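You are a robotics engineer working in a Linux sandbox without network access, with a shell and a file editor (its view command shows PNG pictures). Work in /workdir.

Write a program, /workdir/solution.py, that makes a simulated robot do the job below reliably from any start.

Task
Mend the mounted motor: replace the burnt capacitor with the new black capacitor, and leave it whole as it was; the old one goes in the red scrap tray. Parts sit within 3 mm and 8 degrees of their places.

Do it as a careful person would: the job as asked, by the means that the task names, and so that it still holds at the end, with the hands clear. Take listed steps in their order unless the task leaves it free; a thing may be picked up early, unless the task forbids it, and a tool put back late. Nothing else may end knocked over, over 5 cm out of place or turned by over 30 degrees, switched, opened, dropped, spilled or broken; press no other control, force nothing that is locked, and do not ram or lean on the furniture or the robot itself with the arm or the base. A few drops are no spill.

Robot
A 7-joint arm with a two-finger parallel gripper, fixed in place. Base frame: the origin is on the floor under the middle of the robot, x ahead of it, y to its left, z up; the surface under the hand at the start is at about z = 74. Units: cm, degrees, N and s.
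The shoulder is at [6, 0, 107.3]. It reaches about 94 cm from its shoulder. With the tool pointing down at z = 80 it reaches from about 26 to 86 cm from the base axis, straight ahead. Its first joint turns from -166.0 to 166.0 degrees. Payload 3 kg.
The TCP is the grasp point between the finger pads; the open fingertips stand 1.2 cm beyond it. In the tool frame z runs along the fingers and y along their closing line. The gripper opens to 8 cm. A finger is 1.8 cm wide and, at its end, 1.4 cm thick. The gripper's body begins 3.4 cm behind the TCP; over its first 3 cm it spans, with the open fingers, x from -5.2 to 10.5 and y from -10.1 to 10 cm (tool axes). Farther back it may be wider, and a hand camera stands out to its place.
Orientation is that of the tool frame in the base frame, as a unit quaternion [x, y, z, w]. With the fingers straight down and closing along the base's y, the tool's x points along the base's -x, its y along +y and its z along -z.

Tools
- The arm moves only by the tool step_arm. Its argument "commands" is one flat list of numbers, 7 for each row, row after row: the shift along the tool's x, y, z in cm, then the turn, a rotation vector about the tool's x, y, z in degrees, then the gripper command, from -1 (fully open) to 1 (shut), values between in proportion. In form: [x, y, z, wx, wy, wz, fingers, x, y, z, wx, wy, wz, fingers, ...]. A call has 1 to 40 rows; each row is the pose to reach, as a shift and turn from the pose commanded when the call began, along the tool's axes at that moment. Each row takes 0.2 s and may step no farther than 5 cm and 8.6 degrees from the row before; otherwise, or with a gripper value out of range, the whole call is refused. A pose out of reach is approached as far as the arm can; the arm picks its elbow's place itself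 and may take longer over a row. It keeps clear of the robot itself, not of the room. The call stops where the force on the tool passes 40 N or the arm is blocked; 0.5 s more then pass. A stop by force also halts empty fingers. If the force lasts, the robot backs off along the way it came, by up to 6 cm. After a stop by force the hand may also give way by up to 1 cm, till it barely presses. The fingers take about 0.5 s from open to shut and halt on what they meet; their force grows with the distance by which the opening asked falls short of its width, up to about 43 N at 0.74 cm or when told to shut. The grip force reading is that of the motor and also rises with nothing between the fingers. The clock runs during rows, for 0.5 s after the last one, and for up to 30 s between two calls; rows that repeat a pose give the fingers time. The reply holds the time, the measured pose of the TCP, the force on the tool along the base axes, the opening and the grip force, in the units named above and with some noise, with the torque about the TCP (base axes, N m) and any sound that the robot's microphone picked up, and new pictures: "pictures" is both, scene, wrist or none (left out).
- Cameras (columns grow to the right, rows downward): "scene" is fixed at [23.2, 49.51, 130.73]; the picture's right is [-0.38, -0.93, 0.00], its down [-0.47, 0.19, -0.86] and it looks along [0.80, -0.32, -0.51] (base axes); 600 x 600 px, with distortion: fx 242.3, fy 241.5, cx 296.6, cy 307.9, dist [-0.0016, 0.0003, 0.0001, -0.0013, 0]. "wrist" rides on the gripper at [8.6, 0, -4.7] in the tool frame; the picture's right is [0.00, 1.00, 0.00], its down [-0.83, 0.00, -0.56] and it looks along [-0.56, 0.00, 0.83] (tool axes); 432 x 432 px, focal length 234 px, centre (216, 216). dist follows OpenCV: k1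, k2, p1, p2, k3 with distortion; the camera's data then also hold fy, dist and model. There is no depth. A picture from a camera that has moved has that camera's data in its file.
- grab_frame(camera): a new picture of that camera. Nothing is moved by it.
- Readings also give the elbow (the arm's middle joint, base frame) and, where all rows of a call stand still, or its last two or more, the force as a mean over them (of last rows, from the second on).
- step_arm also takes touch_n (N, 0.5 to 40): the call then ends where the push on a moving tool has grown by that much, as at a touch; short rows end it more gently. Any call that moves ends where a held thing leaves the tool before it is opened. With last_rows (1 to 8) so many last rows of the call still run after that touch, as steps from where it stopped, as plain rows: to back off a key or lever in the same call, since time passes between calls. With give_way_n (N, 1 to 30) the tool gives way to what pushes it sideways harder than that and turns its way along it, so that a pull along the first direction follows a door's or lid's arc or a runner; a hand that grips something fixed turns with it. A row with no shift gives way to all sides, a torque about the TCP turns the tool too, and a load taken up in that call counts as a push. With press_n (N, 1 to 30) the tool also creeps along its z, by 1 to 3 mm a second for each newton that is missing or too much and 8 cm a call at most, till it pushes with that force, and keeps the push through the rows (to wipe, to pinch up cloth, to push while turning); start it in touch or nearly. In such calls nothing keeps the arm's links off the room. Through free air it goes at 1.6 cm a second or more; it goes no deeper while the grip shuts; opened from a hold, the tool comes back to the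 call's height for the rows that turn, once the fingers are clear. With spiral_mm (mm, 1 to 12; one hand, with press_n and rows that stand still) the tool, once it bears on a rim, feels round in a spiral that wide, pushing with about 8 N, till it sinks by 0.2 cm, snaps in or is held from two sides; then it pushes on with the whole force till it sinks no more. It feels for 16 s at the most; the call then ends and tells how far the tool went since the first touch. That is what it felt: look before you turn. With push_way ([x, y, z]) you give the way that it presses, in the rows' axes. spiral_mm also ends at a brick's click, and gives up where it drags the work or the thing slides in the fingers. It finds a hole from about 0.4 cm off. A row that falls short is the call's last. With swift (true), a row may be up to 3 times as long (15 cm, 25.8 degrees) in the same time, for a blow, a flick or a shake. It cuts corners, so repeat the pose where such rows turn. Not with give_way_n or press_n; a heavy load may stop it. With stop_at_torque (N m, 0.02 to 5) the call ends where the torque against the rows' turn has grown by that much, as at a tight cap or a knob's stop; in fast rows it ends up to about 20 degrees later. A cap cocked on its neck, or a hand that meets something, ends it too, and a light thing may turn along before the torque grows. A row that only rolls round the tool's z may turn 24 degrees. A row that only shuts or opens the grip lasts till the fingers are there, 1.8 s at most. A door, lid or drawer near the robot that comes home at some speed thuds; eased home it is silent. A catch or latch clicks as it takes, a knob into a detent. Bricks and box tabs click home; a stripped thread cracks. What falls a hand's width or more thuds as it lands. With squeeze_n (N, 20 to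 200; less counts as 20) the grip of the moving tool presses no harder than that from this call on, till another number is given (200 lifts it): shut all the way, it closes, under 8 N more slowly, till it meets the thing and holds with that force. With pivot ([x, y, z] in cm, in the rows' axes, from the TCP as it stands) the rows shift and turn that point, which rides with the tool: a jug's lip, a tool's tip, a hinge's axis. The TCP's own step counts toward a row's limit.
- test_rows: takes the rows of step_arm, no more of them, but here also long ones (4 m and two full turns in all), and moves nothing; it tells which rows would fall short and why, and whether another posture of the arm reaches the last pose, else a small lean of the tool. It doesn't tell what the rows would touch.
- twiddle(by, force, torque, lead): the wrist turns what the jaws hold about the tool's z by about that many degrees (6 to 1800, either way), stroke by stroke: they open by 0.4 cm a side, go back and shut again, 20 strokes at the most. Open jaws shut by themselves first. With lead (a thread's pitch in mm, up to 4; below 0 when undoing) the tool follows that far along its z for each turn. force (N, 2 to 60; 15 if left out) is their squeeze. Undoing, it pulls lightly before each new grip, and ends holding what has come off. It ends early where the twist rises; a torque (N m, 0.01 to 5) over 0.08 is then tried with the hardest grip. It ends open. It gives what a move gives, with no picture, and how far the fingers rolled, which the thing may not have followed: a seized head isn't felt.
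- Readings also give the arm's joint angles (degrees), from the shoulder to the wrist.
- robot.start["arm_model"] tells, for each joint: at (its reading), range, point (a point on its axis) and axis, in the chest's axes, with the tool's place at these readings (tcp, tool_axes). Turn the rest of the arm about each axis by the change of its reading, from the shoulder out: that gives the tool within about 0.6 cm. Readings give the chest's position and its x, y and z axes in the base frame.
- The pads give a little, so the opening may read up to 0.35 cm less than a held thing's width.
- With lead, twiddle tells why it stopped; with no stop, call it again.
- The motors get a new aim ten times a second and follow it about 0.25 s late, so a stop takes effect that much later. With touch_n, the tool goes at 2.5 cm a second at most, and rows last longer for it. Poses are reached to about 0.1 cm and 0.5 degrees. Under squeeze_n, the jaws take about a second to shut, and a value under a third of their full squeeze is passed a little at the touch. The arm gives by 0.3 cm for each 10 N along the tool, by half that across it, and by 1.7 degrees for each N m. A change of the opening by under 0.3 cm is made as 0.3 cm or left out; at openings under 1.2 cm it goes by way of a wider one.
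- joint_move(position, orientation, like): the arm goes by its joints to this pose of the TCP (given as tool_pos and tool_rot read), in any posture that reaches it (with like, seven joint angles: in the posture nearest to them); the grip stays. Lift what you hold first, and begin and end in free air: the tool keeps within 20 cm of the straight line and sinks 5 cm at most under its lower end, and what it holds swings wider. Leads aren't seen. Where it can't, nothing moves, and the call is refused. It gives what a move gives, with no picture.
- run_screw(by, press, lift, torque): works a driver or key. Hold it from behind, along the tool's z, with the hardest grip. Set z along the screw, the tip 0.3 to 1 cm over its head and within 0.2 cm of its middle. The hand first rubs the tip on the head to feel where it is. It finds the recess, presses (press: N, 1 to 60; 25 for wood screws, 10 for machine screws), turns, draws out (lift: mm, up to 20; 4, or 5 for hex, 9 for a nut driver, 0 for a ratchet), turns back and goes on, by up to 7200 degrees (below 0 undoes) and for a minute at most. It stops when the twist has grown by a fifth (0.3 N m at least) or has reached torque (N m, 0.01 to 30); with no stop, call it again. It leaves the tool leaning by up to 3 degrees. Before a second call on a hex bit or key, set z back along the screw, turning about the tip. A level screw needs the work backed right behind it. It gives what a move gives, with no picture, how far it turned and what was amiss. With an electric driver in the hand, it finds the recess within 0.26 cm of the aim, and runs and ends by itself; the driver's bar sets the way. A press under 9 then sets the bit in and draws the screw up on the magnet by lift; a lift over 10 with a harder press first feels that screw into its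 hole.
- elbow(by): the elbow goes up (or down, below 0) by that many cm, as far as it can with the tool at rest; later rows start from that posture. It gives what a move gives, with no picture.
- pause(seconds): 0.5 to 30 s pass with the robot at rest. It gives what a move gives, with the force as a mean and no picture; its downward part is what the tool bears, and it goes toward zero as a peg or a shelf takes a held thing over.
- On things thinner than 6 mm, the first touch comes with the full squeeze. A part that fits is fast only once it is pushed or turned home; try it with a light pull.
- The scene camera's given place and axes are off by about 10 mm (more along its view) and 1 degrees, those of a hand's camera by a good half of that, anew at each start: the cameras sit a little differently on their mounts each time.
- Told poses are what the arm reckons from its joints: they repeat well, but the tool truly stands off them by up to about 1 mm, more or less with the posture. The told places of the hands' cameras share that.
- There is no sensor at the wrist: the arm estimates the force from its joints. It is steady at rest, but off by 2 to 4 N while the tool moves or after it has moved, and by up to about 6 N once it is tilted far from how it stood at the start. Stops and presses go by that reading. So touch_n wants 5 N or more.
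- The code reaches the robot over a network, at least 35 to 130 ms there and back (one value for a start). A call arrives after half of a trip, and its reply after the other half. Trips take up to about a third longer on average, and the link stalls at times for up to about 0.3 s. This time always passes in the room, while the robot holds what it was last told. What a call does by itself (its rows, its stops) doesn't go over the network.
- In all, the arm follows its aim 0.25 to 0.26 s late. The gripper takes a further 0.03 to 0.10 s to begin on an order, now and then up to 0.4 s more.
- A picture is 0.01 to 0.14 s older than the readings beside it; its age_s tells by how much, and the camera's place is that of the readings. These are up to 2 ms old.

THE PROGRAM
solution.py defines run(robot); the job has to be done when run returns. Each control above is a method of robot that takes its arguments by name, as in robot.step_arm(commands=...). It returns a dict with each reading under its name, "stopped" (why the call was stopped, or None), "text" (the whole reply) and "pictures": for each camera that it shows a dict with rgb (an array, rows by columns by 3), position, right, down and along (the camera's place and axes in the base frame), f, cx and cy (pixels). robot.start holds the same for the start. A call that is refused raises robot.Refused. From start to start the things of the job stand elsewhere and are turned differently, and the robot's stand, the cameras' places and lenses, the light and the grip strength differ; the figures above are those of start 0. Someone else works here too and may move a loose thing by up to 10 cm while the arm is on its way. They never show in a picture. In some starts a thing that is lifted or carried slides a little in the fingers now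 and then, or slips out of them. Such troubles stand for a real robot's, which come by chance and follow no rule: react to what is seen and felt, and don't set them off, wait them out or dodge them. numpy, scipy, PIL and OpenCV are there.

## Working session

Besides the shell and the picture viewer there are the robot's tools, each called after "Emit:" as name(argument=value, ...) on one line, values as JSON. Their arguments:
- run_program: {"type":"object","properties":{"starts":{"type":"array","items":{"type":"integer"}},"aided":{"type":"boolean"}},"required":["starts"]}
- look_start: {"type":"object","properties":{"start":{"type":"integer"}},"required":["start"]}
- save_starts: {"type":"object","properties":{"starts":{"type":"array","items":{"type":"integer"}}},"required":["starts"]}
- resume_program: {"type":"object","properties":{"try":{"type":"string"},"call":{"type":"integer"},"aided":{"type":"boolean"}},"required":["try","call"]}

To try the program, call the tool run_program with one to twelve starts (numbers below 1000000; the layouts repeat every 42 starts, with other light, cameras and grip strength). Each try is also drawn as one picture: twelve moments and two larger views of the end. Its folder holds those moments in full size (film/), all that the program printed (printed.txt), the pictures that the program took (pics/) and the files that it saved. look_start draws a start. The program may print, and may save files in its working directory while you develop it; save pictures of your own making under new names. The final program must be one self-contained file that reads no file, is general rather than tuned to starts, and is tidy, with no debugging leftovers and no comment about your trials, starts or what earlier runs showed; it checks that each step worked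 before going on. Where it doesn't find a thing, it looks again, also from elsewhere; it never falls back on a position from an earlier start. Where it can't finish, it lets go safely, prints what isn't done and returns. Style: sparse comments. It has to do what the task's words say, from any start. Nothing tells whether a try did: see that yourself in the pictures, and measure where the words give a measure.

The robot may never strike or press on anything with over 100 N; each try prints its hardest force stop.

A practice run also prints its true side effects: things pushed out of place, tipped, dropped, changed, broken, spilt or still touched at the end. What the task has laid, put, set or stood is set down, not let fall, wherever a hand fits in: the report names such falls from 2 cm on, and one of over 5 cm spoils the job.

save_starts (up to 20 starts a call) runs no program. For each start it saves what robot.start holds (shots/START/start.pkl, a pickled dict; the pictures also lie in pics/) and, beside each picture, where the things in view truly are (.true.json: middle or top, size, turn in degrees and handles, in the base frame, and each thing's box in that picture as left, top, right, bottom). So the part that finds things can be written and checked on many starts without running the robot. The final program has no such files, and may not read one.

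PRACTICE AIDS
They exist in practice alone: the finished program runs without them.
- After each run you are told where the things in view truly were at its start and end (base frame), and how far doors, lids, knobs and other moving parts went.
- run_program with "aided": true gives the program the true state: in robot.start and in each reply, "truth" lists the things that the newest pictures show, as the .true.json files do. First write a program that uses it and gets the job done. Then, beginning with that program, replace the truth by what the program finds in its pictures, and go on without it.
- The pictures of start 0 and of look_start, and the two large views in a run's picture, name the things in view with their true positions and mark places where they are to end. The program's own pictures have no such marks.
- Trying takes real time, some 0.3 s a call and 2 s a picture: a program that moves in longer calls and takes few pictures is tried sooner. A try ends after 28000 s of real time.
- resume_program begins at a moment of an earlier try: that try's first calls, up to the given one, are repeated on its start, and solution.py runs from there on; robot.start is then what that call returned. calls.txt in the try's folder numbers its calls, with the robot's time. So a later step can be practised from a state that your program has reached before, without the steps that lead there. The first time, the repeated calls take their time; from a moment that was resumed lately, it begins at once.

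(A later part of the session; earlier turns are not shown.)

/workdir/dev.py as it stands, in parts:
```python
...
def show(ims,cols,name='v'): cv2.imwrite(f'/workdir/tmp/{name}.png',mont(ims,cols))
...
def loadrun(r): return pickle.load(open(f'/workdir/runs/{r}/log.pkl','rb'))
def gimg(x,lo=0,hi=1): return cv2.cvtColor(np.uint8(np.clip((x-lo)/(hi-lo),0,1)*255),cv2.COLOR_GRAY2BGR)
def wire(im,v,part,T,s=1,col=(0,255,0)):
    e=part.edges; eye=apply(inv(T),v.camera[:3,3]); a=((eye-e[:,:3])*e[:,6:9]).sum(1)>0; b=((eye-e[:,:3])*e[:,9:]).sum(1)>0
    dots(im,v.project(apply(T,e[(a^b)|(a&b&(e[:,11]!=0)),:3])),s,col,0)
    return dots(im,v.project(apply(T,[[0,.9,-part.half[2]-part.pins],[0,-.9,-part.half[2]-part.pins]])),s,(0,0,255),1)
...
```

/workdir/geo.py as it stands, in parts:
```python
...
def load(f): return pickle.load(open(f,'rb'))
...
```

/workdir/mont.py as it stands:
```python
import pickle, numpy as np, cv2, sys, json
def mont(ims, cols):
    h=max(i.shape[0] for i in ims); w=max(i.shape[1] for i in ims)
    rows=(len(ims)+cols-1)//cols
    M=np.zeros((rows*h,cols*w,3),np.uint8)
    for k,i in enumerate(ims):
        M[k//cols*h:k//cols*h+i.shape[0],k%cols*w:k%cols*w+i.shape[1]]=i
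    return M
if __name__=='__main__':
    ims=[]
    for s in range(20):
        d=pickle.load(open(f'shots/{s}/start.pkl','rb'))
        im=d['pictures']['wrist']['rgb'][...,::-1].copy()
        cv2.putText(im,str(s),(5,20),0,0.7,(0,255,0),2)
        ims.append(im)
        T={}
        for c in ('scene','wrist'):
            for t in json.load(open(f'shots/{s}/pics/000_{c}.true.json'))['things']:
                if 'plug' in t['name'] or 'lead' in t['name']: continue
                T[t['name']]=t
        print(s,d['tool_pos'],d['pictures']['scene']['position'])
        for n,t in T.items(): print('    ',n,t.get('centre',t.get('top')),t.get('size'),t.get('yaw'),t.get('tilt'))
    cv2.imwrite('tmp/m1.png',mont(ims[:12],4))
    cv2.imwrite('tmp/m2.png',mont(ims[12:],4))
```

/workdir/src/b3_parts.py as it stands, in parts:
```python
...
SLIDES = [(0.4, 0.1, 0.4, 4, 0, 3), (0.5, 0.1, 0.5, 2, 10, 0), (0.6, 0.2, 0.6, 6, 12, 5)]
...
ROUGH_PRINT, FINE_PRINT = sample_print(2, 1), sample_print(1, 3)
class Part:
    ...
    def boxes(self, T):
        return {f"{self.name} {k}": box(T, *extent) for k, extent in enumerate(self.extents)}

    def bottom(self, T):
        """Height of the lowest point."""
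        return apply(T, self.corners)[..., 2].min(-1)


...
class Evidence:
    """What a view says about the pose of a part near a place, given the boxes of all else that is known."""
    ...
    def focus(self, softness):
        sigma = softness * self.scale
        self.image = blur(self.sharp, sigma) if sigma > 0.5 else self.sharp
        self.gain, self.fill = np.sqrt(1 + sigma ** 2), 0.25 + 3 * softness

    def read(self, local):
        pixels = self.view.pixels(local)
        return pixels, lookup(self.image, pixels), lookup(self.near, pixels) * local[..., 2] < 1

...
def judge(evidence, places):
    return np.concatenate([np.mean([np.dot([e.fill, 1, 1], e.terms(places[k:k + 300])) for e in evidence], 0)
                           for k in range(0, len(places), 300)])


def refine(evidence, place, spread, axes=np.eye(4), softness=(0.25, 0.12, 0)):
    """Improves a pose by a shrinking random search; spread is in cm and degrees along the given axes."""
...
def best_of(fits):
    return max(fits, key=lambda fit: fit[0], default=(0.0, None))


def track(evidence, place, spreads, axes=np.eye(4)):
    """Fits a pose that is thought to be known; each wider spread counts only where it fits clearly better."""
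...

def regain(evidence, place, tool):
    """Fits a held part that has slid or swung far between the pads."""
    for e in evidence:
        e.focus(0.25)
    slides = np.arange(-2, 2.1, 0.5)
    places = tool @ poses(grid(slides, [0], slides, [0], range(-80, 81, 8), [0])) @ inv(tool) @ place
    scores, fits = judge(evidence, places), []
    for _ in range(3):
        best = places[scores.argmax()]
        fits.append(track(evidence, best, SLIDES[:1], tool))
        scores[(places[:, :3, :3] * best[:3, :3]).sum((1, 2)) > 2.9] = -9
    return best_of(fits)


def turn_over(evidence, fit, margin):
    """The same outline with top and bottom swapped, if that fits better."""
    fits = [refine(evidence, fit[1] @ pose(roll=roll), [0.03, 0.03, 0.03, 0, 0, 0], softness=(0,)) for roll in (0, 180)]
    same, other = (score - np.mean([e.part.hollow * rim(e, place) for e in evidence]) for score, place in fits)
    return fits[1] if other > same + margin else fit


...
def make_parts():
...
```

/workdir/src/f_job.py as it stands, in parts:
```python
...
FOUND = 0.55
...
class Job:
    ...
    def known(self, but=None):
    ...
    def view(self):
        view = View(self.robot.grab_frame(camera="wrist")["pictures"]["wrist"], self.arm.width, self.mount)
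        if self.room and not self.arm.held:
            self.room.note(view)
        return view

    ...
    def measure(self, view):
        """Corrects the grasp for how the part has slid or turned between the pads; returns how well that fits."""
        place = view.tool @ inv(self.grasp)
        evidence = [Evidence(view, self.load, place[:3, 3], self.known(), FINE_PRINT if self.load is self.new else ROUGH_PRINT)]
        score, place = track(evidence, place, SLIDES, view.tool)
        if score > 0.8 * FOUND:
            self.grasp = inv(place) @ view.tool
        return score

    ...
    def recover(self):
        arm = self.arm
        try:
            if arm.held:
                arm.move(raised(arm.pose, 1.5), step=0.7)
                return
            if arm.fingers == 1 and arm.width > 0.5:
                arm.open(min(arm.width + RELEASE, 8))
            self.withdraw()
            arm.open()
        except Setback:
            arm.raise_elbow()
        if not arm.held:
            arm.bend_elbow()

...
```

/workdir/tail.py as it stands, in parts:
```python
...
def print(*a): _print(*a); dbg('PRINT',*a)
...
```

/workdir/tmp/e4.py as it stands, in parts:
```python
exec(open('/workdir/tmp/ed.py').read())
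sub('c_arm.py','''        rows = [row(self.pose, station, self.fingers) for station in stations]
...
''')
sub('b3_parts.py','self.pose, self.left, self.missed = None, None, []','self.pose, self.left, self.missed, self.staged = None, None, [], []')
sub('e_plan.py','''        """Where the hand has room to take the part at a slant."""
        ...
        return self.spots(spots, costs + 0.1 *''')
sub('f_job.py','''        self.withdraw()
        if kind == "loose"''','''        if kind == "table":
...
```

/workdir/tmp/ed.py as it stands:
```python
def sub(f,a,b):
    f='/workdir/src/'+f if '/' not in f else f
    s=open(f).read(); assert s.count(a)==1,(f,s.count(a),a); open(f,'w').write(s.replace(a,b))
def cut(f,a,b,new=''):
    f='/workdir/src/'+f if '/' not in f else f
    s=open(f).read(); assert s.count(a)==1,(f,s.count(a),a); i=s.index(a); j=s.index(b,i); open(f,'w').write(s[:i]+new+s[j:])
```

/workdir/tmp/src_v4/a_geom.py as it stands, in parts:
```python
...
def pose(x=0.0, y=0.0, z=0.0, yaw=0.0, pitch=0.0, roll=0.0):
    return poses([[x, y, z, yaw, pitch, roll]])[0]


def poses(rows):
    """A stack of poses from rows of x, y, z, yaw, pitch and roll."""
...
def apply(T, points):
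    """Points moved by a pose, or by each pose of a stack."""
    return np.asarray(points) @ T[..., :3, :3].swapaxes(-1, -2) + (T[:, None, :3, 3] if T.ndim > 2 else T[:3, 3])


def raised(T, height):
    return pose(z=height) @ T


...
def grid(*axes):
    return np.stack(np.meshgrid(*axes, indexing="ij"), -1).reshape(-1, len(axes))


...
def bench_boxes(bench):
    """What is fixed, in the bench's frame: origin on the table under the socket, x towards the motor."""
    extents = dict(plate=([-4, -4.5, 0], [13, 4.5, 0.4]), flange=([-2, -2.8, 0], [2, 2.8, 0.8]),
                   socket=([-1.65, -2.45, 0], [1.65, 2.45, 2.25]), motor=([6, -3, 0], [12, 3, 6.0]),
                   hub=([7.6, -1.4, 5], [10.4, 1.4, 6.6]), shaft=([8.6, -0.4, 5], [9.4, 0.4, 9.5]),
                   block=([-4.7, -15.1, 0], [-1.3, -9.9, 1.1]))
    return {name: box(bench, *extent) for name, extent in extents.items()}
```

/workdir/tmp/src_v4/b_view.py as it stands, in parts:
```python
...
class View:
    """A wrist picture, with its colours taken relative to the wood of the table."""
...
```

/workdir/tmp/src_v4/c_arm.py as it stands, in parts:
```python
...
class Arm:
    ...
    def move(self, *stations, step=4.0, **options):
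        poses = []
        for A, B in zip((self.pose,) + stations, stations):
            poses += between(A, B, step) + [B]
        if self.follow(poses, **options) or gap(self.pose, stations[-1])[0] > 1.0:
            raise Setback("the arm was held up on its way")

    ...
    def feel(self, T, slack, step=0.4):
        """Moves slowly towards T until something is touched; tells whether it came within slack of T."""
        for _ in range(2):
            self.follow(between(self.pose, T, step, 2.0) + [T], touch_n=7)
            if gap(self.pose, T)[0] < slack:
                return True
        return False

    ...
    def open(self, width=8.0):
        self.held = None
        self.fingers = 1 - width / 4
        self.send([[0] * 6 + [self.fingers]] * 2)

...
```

```bash
cd /workdir && cat > tmp/hgr.py <<'P'
import pickle,sys,numpy as np
np.set_printoptions(suppress=True,precision=2,linewidth=170)
for n in sys.argv[1:]:
    R=pickle.load(open(f'tmp/rg_{n}.pkl','rb'))
    ok=lambda e: np.linalg.norm(e[:3])<0.4 and abs(e[3])<6
    print(n,len(R),'cpu',np.mean([r['t'] for r in R]))
    for m in (0,1):
        S=[r for r in R if r['mode']==m]
        print(' mode',m,'track ok',sum(ok(r['ea']) for r in S),'regain ok',sum(ok(r['eb']) for r in S),'of',len(S))
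        for mg in (0.12,0.2,0.3):
            for lim in (0.8,1.0,9):
                print('   margin',mg,'limit',lim,sum(ok(r['eb'] if r['a']<lim and r['b']>r['a']+mg else r['ea']) for r in S),end=';')
            print()
        for r in S:
            if not ok(r['eb']) or (m==0 and not ok(r['ea'])): print('     ',r['run'],r['k'],'%.2f %.2f'%(r['a'],r['b']),r['ea'],r['eb'])
P
python tmp/hgr.py cov new
```

```text
cov 102 cpu 1.4970900643627463
 mode 0 track ok 49 regain ok 45 of 51
   margin 0.12 limit 0.8 49;   margin 0.12 limit 1.0 49;   margin 0.12 limit 9 49;
   margin 0.2 limit 0.8 49;   margin 0.2 limit 1.0 49;   margin 0.2 limit 9 49;
   margin 0.3 limit 0.8 49;   margin 0.3 limit 1.0 49;   margin 0.3 limit 9 49;
      043_start48 28 0.46 0.57 [  0.23   0.32  -0.7  -18.56] [  0.21   0.34  -0.9  -11.38]
      043_start50 40 1.19 0.72 [ 0.   -0.08  0.11  0.  ] [-0.41 -0.17 -1.02 23.89]
      049_start54 52 1.15 0.42 [-0.08 -0.13  0.11  0.  ] [-0.69 -0.04  0.77  7.93]
      049_start66 42 1.06 0.42 [-0.05 -0.01  0.09 -1.  ] [-0.56 -0.12  0.62  7.17]
      050_start72 26 0.55 0.46 [-0.71  0.14  0.8  -2.74] [-0.29 -0.02 -0.44 -4.95]
      057_start110 47 1.01 0.75 [-0.06  0.02  0.08 -1.  ] [-0.05  0.01 -0.99 -1.  ]
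 mode 1 track ok 42 regain ok 41 of 51
   margin 0.12 limit 0.8 47;   margin 0.12 limit 1.0 47;   margin 0.12 limit 9 47;
   margin 0.2 limit 0.8 47;   margin 0.2 limit 1.0 47;   margin 0.2 limit 9 47;
   margin 0.3 limit 0.8 45;   margin 0.3 limit 1.0 45;   margin 0.3 limit 9 45;
      043_start50 40 0.41 0.65 [ 0.13 -0.1  -0.82 41.75] [-0.59 -0.18 -1.03 21.94]
      043_start51 40 1.17 0.60 [-0.1   0.01 -0.03  0.  ] [-0.23 -0.02  0.09  8.89]
      049_start54 52 0.98 0.38 [-0.08 -0.12  0.11  0.  ] [-0.17 -0.15  0.57 31.87]
      049_start65 71 1.25 0.54 [ 0.11  0.19  0.14 -1.  ] [ 0.25  0.18 -0.11  7.07]
      049_start67 42 0.86 0.39 [ 0.02 -0.14  0.16  0.  ] [-0.24 -0.14  0.58  9.78]
      050_start95 41 0.83 0.38 [-0.   -0.08 -0.04  0.  ] [ 0.14 -0.09 -0.25  6.65]
      055_start85 42 0.77 0.41 [0.01 0.06 0.1  0.  ] [ 2.02  0.11 -1.63 32.07]
      057_start104 41 0.33 0.32 [-0.29  0.03  0.41 11.94] [-0.12  0.02  0.49 30.02]
      057_start108 60 0.91 0.37 [-0.09  0.07 -0.03  0.  ] [-0.37  0.08  0.34  7.72]
      057_start110 47 0.75 0.60 [-0.02  0.   -1.01 -0.69] [ 1.24 -0.08 -1.52 25.95]
new 102 cpu 2.4913081257156877
 mode 0 track ok 51 regain ok 44 of 51
   margin 0.12 limit 0.8 51;   margin 0.12 limit 1.0 51;   margin 0.12 limit 9 51;
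   margin 0.2 limit 0.8 51;   margin 0.2 limit 1.0 51;   margin 0.2 limit 9 51;
   margin 0.3 limit 0.8 51;   margin 0.3 limit 1.0 51;   margin 0.3 limit 9 51;
      043_start49 34 3.43 2.54 [ 0.15 -0.02 -0.07  0.84] [ 0.09 -0.04  0.22  7.72]
      050_start101 40 3.43 2.23 [ 0.08 -0.05  0.   -0.19] [ 1.14 -0.06  0.69 71.01]
      050_start69 10 3.91 3.47 [ 0.14  0.2  -0.04 -0.24] [ 0.03  0.19 -0.09 -6.15]
      050_start73 15 3.46 3.37 [ 0.03  0.04  0.05 -1.  ] [-0.06  0.05 -0.04  6.93]
      050_start94 15 3.53 3.35 [-0.11  0.04  0.06  0.18] [-0.23  0.03  0.    7.87]
      055_start64 10 2.48 1.66 [-0.22  0.01  0.14  0.15] [-0.5   0.01  0.19  8.15]
      056_start98 22 3.56 3.42 [ 0.05 -0.06  0.06 -1.  ] [-0.03 -0.08 -0.03  6.84]
 mode 1 track ok 46 regain ok 32 of 51
   margin 0.12 limit 0.8 47;   margin 0.12 limit 1.0 48;   margin 0.12 limit 9 51;
   margin 0.2 limit 0.8 47;   margin 0.2 limit 1.0 48;   margin 0.2 limit 9 51;
   margin 0.3 limit 0.8 47;   margin 0.3 limit 1.0 48;   margin 0.3 limit 9 51;
      043_start42 16 3.62 3.13 [0.03 0.01 0.09 0.65] [-0.13  0.01  0.   11.07]
      043_start43 32 3.14 2.43 [-0.08 -0.04  0.04  0.05] [-0.06 -0.06  0.34 10.29]
      043_start46 16 4.03 3.18 [ 0.04 -0.09  0.01  1.43] [ 0.02 -0.08 -0.28 14.75]
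      044_start55 45 3.60 2.31 [ 0.09 -0.07  0.08  0.72] [ 0.09 -0.07  0.42 10.22]
      044_start55 46 3.63 2.51 [ 0.08 -0.02  0.04 -0.81] [ 0.05 -0.05  0.29  6.98]
      044_start58 36 3.53 2.07 [-0.04  0.05 -0.17  1.03] [ 1.08  0.08  0.57 78.53]
      044_start59 67 3.57 3.14 [-0.04 -0.13  0.06  0.11] [ 0.14 -0.14  0.06  8.14]
      049_start59 61 3.37 2.37 [-0.03 -0.15 -0.02  0.96] [ 0.17 -0.13 -0.34  7.98]
      049_start67 17 3.68 3.28 [-0.03 -0.07  0.12  0.83] [-0.18 -0.07 -0.01 10.21]
      050_start103 17 3.59 3.33 [ 0.12  0.03  0.05 -1.22] [ 0.06  0.02 -0.09  6.49]
      050_start103 23 3.74 3.29 [ 0.1   0.03 -0.01 -1.  ] [0.18 0.08 0.05 7.02]
      050_start70 16 3.51 2.94 [-0.14  0.06 -0.18 -0.7 ] [-0.14  0.07 -0.43 13.06]
      050_start73 15 3.41 3.06 [ 0.02  0.04  0.05 -1.  ] [0.09 0.06 0.15 7.  ]
      050_start88 34 3.58 2.72 [-0.05  0.05  0.01  0.  ] [-0.06  0.05  0.21  7.89]
      050_start95 34 3.57 2.63 [-0.03 -0.08 -0.04 -0.1 ] [ 0.01 -0.08  0.16  6.88]
      055_start92 17 4.11 3.75 [0.07 0.05 0.08 0.  ] [-0.13  0.09  0.02 10.26]
      056_start98 22 3.63 3.47 [ 0.14 -0.    0.01 -1.  ] [-0.03 -0.08 -0.04  6.84]
      056_start98 24 3.59 3.26 [ 0.01 -0.05  0.    2.34] [-0.03 -0.09 -0.1  10.04]
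      057_start104 34 3.54 2.41 [-0.02  0.07  0.02  0.  ] [-0.11  0.1  -0.1   7.92]
```

```bash
cd /workdir && python - <<'P'
exec(open('tmp/ed.py').read())
sub('b3_parts.py','''    for _ in range(3):
        best = places[scores.argmax()]
        fits.append(track(evidence, best, SLIDES[:1], tool))''','''    for _ in range(2):
        best = places[scores.argmax()]
        fits.append(track(evidence, best, SLIDES[::-1], tool))''')
P
(timeout 560 python tmp/hg.py cover 0 0.25 &  timeout 560 python tmp/hg.py "new capacitor" 0 0.15; wait); python tmp/hgr.py cov new
```

```text
cov 102 cpu 3.155816907264706
 mode 0 track ok 49 regain ok 48 of 51
   margin 0.12 limit 0.8 50;   margin 0.12 limit 1.0 50;   margin 0.12 limit 9 50;
   margin 0.2 limit 0.8 50;   margin 0.2 limit 1.0 50;   margin 0.2 limit 9 50;
   margin 0.3 limit 0.8 50;   margin 0.3 limit 1.0 50;   margin 0.3 limit 9 50;
      043_start48 28 0.46 0.84 [  0.23   0.32  -0.7  -18.56] [-0.11  0.09  0.06 -0.05]
      043_start50 40 1.19 0.85 [ 0.   -0.08  0.11  0.  ] [-0.02 -0.06 -0.95  2.66]
      050_start72 26 0.55 0.55 [-0.71  0.14  0.8  -2.74] [-0.72  0.14  0.81 -2.75]
      057_start110 47 1.01 0.83 [-0.06  0.02  0.08 -1.  ] [-0.04  0.01 -1.01 -1.  ]
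 mode 1 track ok 42 regain ok 48 of 51
   margin 0.12 limit 0.8 49;   margin 0.12 limit 1.0 49;   margin 0.12 limit 9 49;
   margin 0.2 limit 0.8 49;   margin 0.2 limit 1.0 49;   margin 0.2 limit 9 49;
   margin 0.3 limit 0.8 49;   margin 0.3 limit 1.0 49;   margin 0.3 limit 9 49;
      043_start50 40 0.41 0.72 [ 0.13 -0.1  -0.82 41.75] [-0.02 -0.06 -0.95  2.69]
      055_start85 42 0.77 0.52 [0.01 0.06 0.1  0.  ] [ 2.06  0.22 -1.8  26.62]
      057_start110 47 0.75 0.75 [-0.02  0.   -1.01 -0.69] [-0.04  0.01 -1.01 -0.78]
new 102 cpu 2.4913081257156877
 mode 0 track ok 51 regain ok 44 of 51
   margin 0.12 limit 0.8 51;   margin 0.12 limit 1.0 51;   margin 0.12 limit 9 51;
   margin 0.2 limit 0.8 51;   margin 0.2 limit 1.0 51;   margin 0.2 limit 9 51;
   margin 0.3 limit 0.8 51;   margin 0.3 limit 1.0 51;   margin 0.3 limit 9 51;
      043_start49 34 3.43 2.54 [ 0.15 -0.02 -0.07  0.84] [ 0.09 -0.04  0.22  7.72]
      050_start101 40 3.43 2.23 [ 0.08 -0.05  0.   -0.19] [ 1.14 -0.06  0.69 71.01]
      050_start69 10 3.91 3.47 [ 0.14  0.2  -0.04 -0.24] [ 0.03  0.19 -0.09 -6.15]
      050_start73 15 3.46 3.37 [ 0.03  0.04  0.05 -1.  ] [-0.06  0.05 -0.04  6.93]
      050_start94 15 3.53 3.35 [-0.11  0.04  0.06  0.18] [-0.23  0.03  0.    7.87]
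      055_start64 10 2.48 1.66 [-0.22  0.01  0.14  0.15] [-0.5   0.01  0.19  8.15]
      056_start98 22 3.56 3.42 [ 0.05 -0.06  0.06 -1.  ] [-0.03 -0.08 -0.03  6.84]
 mode 1 track ok 46 regain ok 32 of 51
   margin 0.12 limit 0.8 47;   margin 0.12 limit 1.0 48;   margin 0.12 limit 9 51;
   margin 0.2 limit 0.8 47;   margin 0.2 limit 1.0 48;   margin 0.2 limit 9 51;
   margin 0.3 limit 0.8 47;   margin 0.3 limit 1.0 48;   margin 0.3 limit 9 51;
      043_start42 16 3.62 3.13 [0.03 0.01 0.09 0.65] [-0.13  0.01  0.   11.07]
      043_start43 32 3.14 2.43 [-0.08 -0.04  0.04  0.05] [-0.06 -0.06  0.34 10.29]
      043_start46 16 4.03 3.18 [ 0.04 -0.09  0.01  1.43] [ 0.02 -0.08 -0.28 14.75]
      044_start55 45 3.60 2.31 [ 0.09 -0.07  0.08  0.72] [ 0.09 -0.07  0.42 10.22]
      044_start55 46 3.63 2.51 [ 0.08 -0.02  0.04 -0.81] [ 0.05 -0.05  0.29  6.98]
      044_start58 36 3.53 2.07 [-0.04  0.05 -0.17  1.03] [ 1.08  0.08  0.57 78.53]
      044_start59 67 3.57 3.14 [-0.04 -0.13  0.06  0.11] [ 0.14 -0.14  0.06  8.14]
      049_start59 61 3.37 2.37 [-0.03 -0.15 -0.02  0.96] [ 0.17 -0.13 -0.34  7.98]
      049_start67 17 3.68 3.28 [-0.03 -0.07  0.12  0.83] [-0.18 -0.07 -0.01 10.21]
      050_start103 17 3.59 3.33 [ 0.12  0.03  0.05 -1.22] [ 0.06  0.02 -0.09  6.49]
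      050_start103 23 3.74 3.29 [ 0.1   0.03 -0.01 -1.  ] [0.18 0.08 0.05 7.02]
      050_start70 16 3.51 2.94 [-0.14  0.06 -0.18 -0.7 ] [-0.14  0.07 -0.43 13.06]
      050_start73 15 3.41 3.06 [ 0.02  0.04  0.05 -1.  ] [0.09 0.06 0.15 7.  ]
      050_start88 34 3.58 2.72 [-0.05  0.05  0.01  0.  ] [-0.06  0.05  0.21  7.89]
      050_start95 34 3.57 2.63 [-0.03 -0.08 -0.04 -0.1 ] [ 0.01 -0.08  0.16  6.88]
      055_start92 17 4.11 3.75 [0.07 0.05 0.08 0.  ] [-0.13  0.09  0.02 10.26]
      056_start98 22 3.63 3.47 [ 0.14 -0.    0.01 -1.  ] [-0.03 -0.08 -0.04  6.84]
      056_start98 24 3.59 3.26 [ 0.01 -0.05  0.    2.34] [-0.03 -0.09 -0.1  10.04]
      057_start104 34 3.54 2.41 [-0.02  0.07  0.02  0.  ] [-0.11  0.1  -0.1   7.92]
```

```bash
cd /workdir && python - <<'P'
exec(open('tmp/ed.py').read())
cut('f_job.py','''        evidence = [Evidence(view, self.load, place[:3, 3], self.known(), FINE_PRINT''','''        if score > 0.8 * FOUND:''','''        samples, good = (FINE_PRINT, 4.5 * FOUND) if self.load is self.new else (ROUGH_PRINT, 1.5 * FOUND)
        evidence = [Evidence(view, self.load, place[:3, 3], self.known(), samples)]
        fit = track(evidence, place, SLIDES, view.tool)
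        afar = regain(evidence, place, view.tool) if fit[0] < good else fit
        score, place = afar if afar[0] > fit[0] + 0.2 else fit
''')
sub('f_job.py','''                arm.move(raised(arm.pose, 1.5), step=0.7)
                return
''','''                arm.move(raised(arm.pose, 1.5), step=0.7)
                self.measure(self.view())
                return
''')
P
sed -n '/def measure/,/return score/p' src/f_job.py
cat > tmp/t_regain.py <<'P'
exec(open('/workdir/dev.py').read())
P={p.name:p for p in make_parts()}
d=loadrun('061_start143'); part=P['cover']
for k in (42,43,49,50):
    e=d['log'][k]; v=View(e['pic'],e['w'],d['mount']); known=bench_boxes(d['B'])
    for n,T in e['poses'].items():
        if T is not None and n!=part.name: known.update(P[n].boxes(T))
    T0=v.tool@inv(e['grasp']); ev=[Evidence(v,part,T0[:3,3],known)]; t=e['truth']['grey capacitor cover']
    err=lambda T: np.r_[T[:3,3]-t['centre'],np.degrees(np.arccos(np.clip(T[2,2],-1,1)))-t['tilt']]
    a=track(ev,T0,SLIDES,v.tool); b=regain(ev,T0,v.tool); print(k,'%.2f %.2f'%(a[0],b[0]),err(a[1]),err(b[1]))
P
python tmp/t_regain.py; ./build.sh
```

```text
    def measure(self, view):
        """Corrects the grasp for how the part has slid or turned between the pads; returns how well that fits."""
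        place = view.tool @ inv(self.grasp)
        samples, good = (FINE_PRINT, 4.5 * FOUND) if self.load is self.new else (ROUGH_PRINT, 1.5 * FOUND)
        evidence = [Evidence(view, self.load, place[:3, 3], self.known(), samples)]
        fit = track(evidence, place, SLIDES, view.tool)
        afar = regain(evidence, place, view.tool) if fit[0] < good else fit
        score, place = afar if afar[0] > fit[0] + 0.2 else fit
        if score > 0.8 * FOUND:
            self.grasp = inv(place) @ view.tool
        return score
42 0.59 0.89 [  0.782  -0.815   3.399 -69.   ] [-0.034 -0.135  0.034 -3.489]
43 1.02 1.02 [-0.095 -0.002  0.057 -0.195] [-0.099 -0.006  0.058 42.227]
49 0.33 1.18 [-0.071 -0.019  1.44   0.   ] [ -2.901   2.96    1.924 110.877]
50 1.53 1.53 [ 0.007 -0.042  0.086 -0.216] [ 0.009 -0.02   0.08   0.226]
1495 lines
```

```bash
cd /workdir && cat >> tmp/t_regain.py <<'P'
    if k==49:
        T2=pose(*(t['centre']-T0[:3,3]))@T0
        print('at truth',refine(ev,T2,[.05,.05,.05,1,1,1],softness=(0,))[0], np.round(inv(v.tool)@b[1],2))
        ims=[tag(wire(bgr(v),v,part,T),n) for T,n in ((a[1],'track'),(b[1],'regain'),(T2,'truth'))]
        ims.append(gimg(ev[0].sharp[...,0],-1,1))
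        show(ims,4)
P
python tmp/t_regain.py
```

```text
42 0.59 0.89 [  0.782  -0.815   3.399 -69.   ] [-0.034 -0.135  0.034 -3.489]
43 1.02 1.02 [-0.095 -0.002  0.057 -0.195] [-0.099 -0.006  0.058 42.227]
49 0.33 1.18 [-0.071 -0.019  1.44   0.   ] [ -2.901   2.96    1.924 110.877]
at truth 0.8538285365582159 [[ 0.26  0.    0.96  3.19]
 [ 0.   -1.    0.    0.09]
 [ 0.96 -0.   -0.26 -1.73]
 [ 0.    0.    0.    1.  ]]
50 1.53 1.53 [ 0.007 -0.042  0.086 -0.216] [ 0.009 -0.02   0.08   0.226]
```

View /workdir/tmp/v.png

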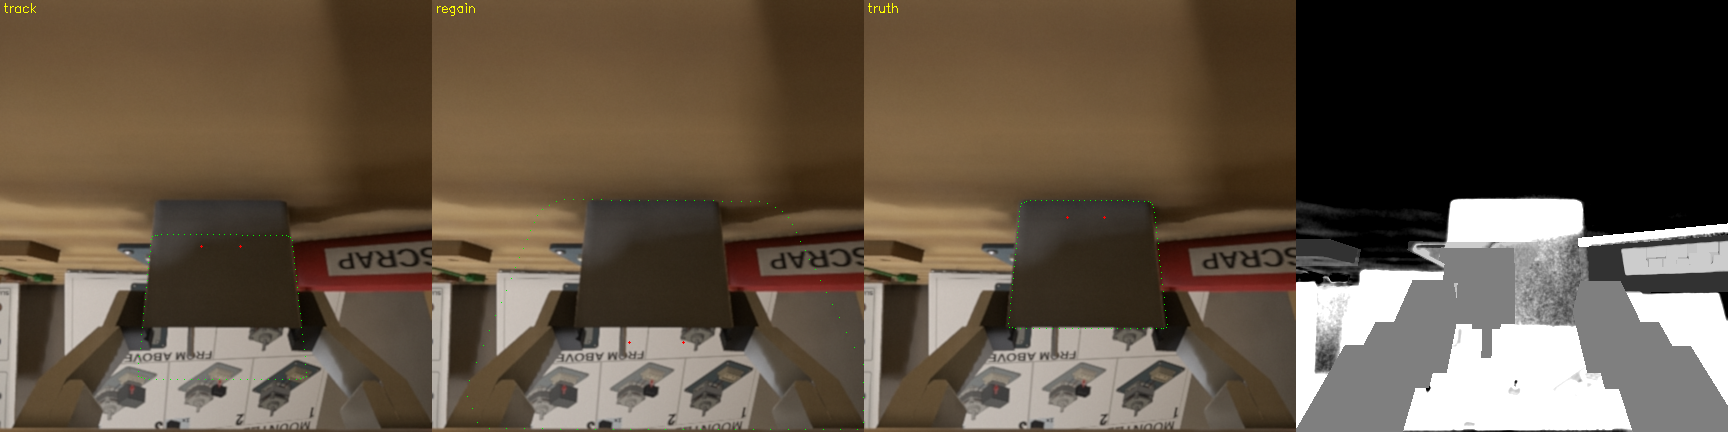

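```bash
cd /workdir && python - <<'P'
exec(open('tmp/ed.py').read())
cut('b3_parts.py','''def regain(evidence, place, tool):''','''def turn_over(''','''def regain(evidence, place, tool):
    """Fits a held part that has slid or swung far between the pads."""
    def gripped(T):
        local = inv(tool) @ T
        return (abs(inv(local)[..., :3, 3]) < part.half + 0.7).all(-1) & (part.bottom(local) > -3.5)

    part, slides, fits = evidence[0].part, np.arange(-2, 2.1, 0.5), []
    for e in evidence:
        e.focus(0.25)
    places = tool @ poses(grid(slides, [0], slides, [0], range(-80, 81, 8), [0])) @ inv(tool) @ place
    scores = np.where(gripped(places), judge(evidence, places), -9)
    for _ in range(3):
        best = places[scores.argmax()]
        fits += [track(evidence, best, [spread], tool) for spread in SLIDES[:2]]
        scores[(places[:, :3, :3] * best[:3, :3]).sum((1, 2)) > 2.9] = -9
    return best_of([fit for fit in fits if gripped(fit[1])])


''')
P
python tmp/t_regain.py; (timeout 520 python tmp/hg.py cover 0 0.2 &  timeout 520 python tmp/hg.py "new capacitor" 1 0.07; wait); ls -la tmp/rg*; python tmp/hgr.py cov new
```

```text
42 0.59 0.49 [  0.782  -0.815   3.399 -69.   ] [ 1.326 -1.507  3.04  36.913]
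43 1.02 0.36 [-0.095 -0.002  0.057 -0.195] [  0.104  -0.048   1.717 -45.224]
49 0.33 0.88 [-0.071 -0.019  1.44   0.   ] [-1.123  0.96   2.035 49.317]
at truth 0.8538285365582159 [[-0.97  0.01  0.23  0.97]
 [ 0.01  1.   -0.   -0.05]
 [-0.23 -0.   -0.97 -0.24]
 [ 0.    0.    0.    1.  ]]
50 1.53 1.53 [ 0.007 -0.042  0.086 -0.216] [ 0.008 -0.018  0.081  0.311]
-rw-r--r-- 1 agent agent 17668 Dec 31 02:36 tmp/rg_cov.pkl
-rw-r--r-- 1 agent agent 11151 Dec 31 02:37 tmp/rg_new.pkl
cov 86 cpu 2.709417565372093
 mode 0 track ok 42 regain ok 41 of 43
   margin 0.12 limit 0.8 43;   margin 0.12 limit 1.0 43;   margin 0.12 limit 9 43;
   margin 0.2 limit 0.8 43;   margin 0.2 limit 1.0 43;   margin 0.2 limit 9 43;
   margin 0.3 limit 0.8 43;   margin 0.3 limit 1.0 43;   margin 0.3 limit 9 43;
      043_start48 28 0.46 0.83 [  0.23   0.32  -0.7  -18.56] [-0.12  0.09  0.07 -0.06]
      043_start50 40 1.19 0.83 [ 0.   -0.08  0.11  0.  ] [-0.03 -0.07 -0.95  2.74]
      050_start103 59 0.69 0.50 [ 0.14  0.02  0.   -3.11] [ 0.22  0.07  0.95 21.05]
 mode 1 track ok 33 regain ok 41 of 43
   margin 0.12 limit 0.8 41;   margin 0.12 limit 1.0 42;   margin 0.12 limit 9 42;
   margin 0.2 limit 0.8 41;   margin 0.2 limit 1.0 42;   margin 0.2 limit 9 42;
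   margin 0.3 limit 0.8 41;   margin 0.3 limit 1.0 42;   margin 0.3 limit 9 42;
      043_start50 40 1.11 0.76 [ 0.   -0.08  0.11  0.  ] [-0.02 -0.07 -0.95  2.75]
      057_start107 44 0.25 0.25 [-0.11  0.13  0.04 12.1 ] [-0.15  0.06  0.1  10.53]
new 54 cpu 4.633017550351851
 mode 0 track ok 26 regain ok 25 of 27
   margin 0.12 limit 0.8 26;   margin 0.12 limit 1.0 26;   margin 0.12 limit 9 26;
   margin 0.2 limit 0.8 26;   margin 0.2 limit 1.0 26;   margin 0.2 limit 9 26;
   margin 0.3 limit 0.8 26;   margin 0.3 limit 1.0 26;   margin 0.3 limit 9 26;
      055_start92 11 4.03 1.75 [-0.07  0.13  0.11 -0.67] [ 0.4   0.23 -0.63 79.27]
      057_start100 50 2.37 2.47 [0.64 0.05 0.49 9.09] [ 0.81 -0.01  0.46 11.72]
 mode 1 track ok 25 regain ok 25 of 27
   margin 0.12 limit 0.8 25;   margin 0.12 limit 1.0 26;   margin 0.12 limit 9 26;
   margin 0.2 limit 0.8 25;   margin 0.2 limit 1.0 26;   margin 0.2 limit 9 26;
   margin 0.3 limit 0.8 25;   margin 0.3 limit 1.0 26;   margin 0.3 limit 9 26;
      055_start92 11 3.74 1.22 [-0.07  0.13  0.11 -0.67] [  0.53   0.12   0.15 -28.9 ]
      057_start100 50 0.27 2.25 [ 0.34  0.15 -0.42 91.04] [0.76 0.05 0.45 9.23]
```

```bash
cd /workdir && cat > tmp/t_r2.py <<'P'
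exec(open('/workdir/dev.py').read())
P={p.name:p for p in make_parts()}
d=loadrun('061_start143'); part=P['cover']
for k in (42,49):
    e=d['log'][k]; v=View(e['pic'],e['w'],d['mount']); known=bench_boxes(d['B'])
    for n,T in e['poses'].items():
        if T is not None and n!=part.name: known.update(P[n].boxes(T))
    T0=v.tool@inv(e['grasp']); ev=[Evidence(v,part,T0[:3,3],known)]; t=e['truth']['grey capacitor cover']
    err=lambda T: np.r_[T[:3,3]-t['centre'],np.degrees(np.arccos(np.clip(T[2,2],-1,1)))-t['tilt']]
    # pure slides along gravity, and pure swings about the pads
    for name,starts in (('down',[raised(T0,-h) for h in (0.8,1.5)]),('swing',[v.tool@pose(pitch=a)@inv(v.tool)@T0 for a in (-70,-35,35,70)])):
        for S in starts:
            a=track(ev,S,SLIDES[1:2],v.tool); print(k,name,'%.2f'%a[0],err(a[1]))
P
python tmp/t_r2.py
```

```text
42 down 0.91 [-0.112 -0.042  0.077  0.39 ]
42 down 0.40 [  0.354  -0.569  -0.413 -65.172]
42 swing 0.67 [ 3.982 -4.381  2.824  2.282]
42 swing 0.53 [  1.705  -1.838   2.727 -43.3  ]
42 swing 0.68 [  1.028  -1.24    3.516 -50.332]
42 swing 0.50 [ 1.319 -1.494  3.047 36.869]
49 down 0.86 [-0.071 -0.029 -0.02   0.154]
49 down 0.86 [-0.066 -0.032 -0.018  0.343]
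49 swing 0.83 [ -1.89    2.307   1.423 102.085]
49 swing 0.76 [-1.386  1.206  2.102 38.201]
49 swing 0.64 [ 0.922 -1.07   3.353  2.617]
49 swing 0.80 [-1.276  1.02   3.027 67.932]
```

```bash
cd /workdir && cp tmp/src_v4/*.py src/ && python - <<'P'
exec(open('tmp/ed.py').read())
cut('f_job.py','''        evidence = [Evidence(view, self.load, place[:3, 3], self.known(), FINE_PRINT''','''        if score > 0.8 * FOUND:''','''        samples, good = (FINE_PRINT, 4.5 * FOUND) if self.load is self.new else (ROUGH_PRINT, 1.5 * FOUND)
        evidence = [Evidence(view, self.load, place[:3, 3], self.known(), samples)]
        fit = track(evidence, place, SLIDES, view.tool)
        sunk = best_of([track(evidence, raised(place, -slide), SLIDES[1:2], view.tool) for slide in (0.8, 1.5) if fit[0] < good])
        score, place = sunk if sunk[0] > fit[0] + 0.2 else fit
''')
sub('f_job.py','''                arm.move(raised(arm.pose, 1.5), step=0.7)
                return
''','''                arm.move(raised(arm.pose, 1.5), step=0.7)
                self.measure(self.view())
                return
''')
P
cat > tmp/hg2.py <<'P'
# false adoptions on the real in-hand pictures
exec(open('/workdir/dev.py').read())
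cv2.setNumThreads(1)
P={p.name:p for p in make_parts()}; n=0
res={}
for name in sys.argv[1:]:
  part=P[name]
  for f in sorted(glob.glob('tmp/held/*.pkl')):
    for e in pickle.load(open(f,'rb')):
        if e['part']!=part.name: continue
        v=View(e['pic'],e['w'],e['mount']); known=bench_boxes(e['B'])
        for n,T in e['poses'].items():
            if T is not None and n!=part.name: known.update(P[n].boxes(T))
        T0=v.tool@inv(e['grasp'])
        def err(T): return np.r_[inv(v.tool)[:3,:3]@(apply(T,[0,0,-part.pins/2])-e['t']['centre']),np.degrees(np.arccos(np.clip(T[2,2],-1,1)))-e['t']['tilt']]
        new=name.startswith('new'); good=FOUND*(4.5 if new else 1.5)
        ev=[Evidence(v,part,T0[:3,3],known,FINE_PRINT if new else ROUGH_PRINT)]
        if refine(ev,T0,[.1,.03,.1,1,0,1],v.tool,(0.05,0))[0]>good: continue
        a=track(ev,T0,SLIDES,v.tool)
        if a[0]>good: continue
        b=best_of([track(ev,raised(T0,-s),SLIDES[1:2],v.tool) for s in (.8,1.5)])
        print(name[:3],e['run'],e['k'],'%.2f %.2f'%(a[0],b[0]),err(a[1]),err(b[1]),'ADOPT'*int(b[0]>a[0]+.2),flush=True)
P
(timeout 540 python tmp/hg2.py cover "burnt capacitor" > tmp/o1.txt &  timeout 540 python tmp/hg2.py "new capacitor" > tmp/o2.txt; wait); wc -l tmp/o1.txt tmp/o2.txt; grep ADOPT tmp/o1.txt tmp/o2.txt; ./build.sh
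```

```text
  31 tmp/o1.txt
  27 tmp/o2.txt
  58 total
tmp/o1.txt:cov 043_start48 28 0.46 0.84 [  0.227   0.322  -0.698 -18.559] [-0.121  0.089  0.066  0.006] ADOPT
1481 lines
```

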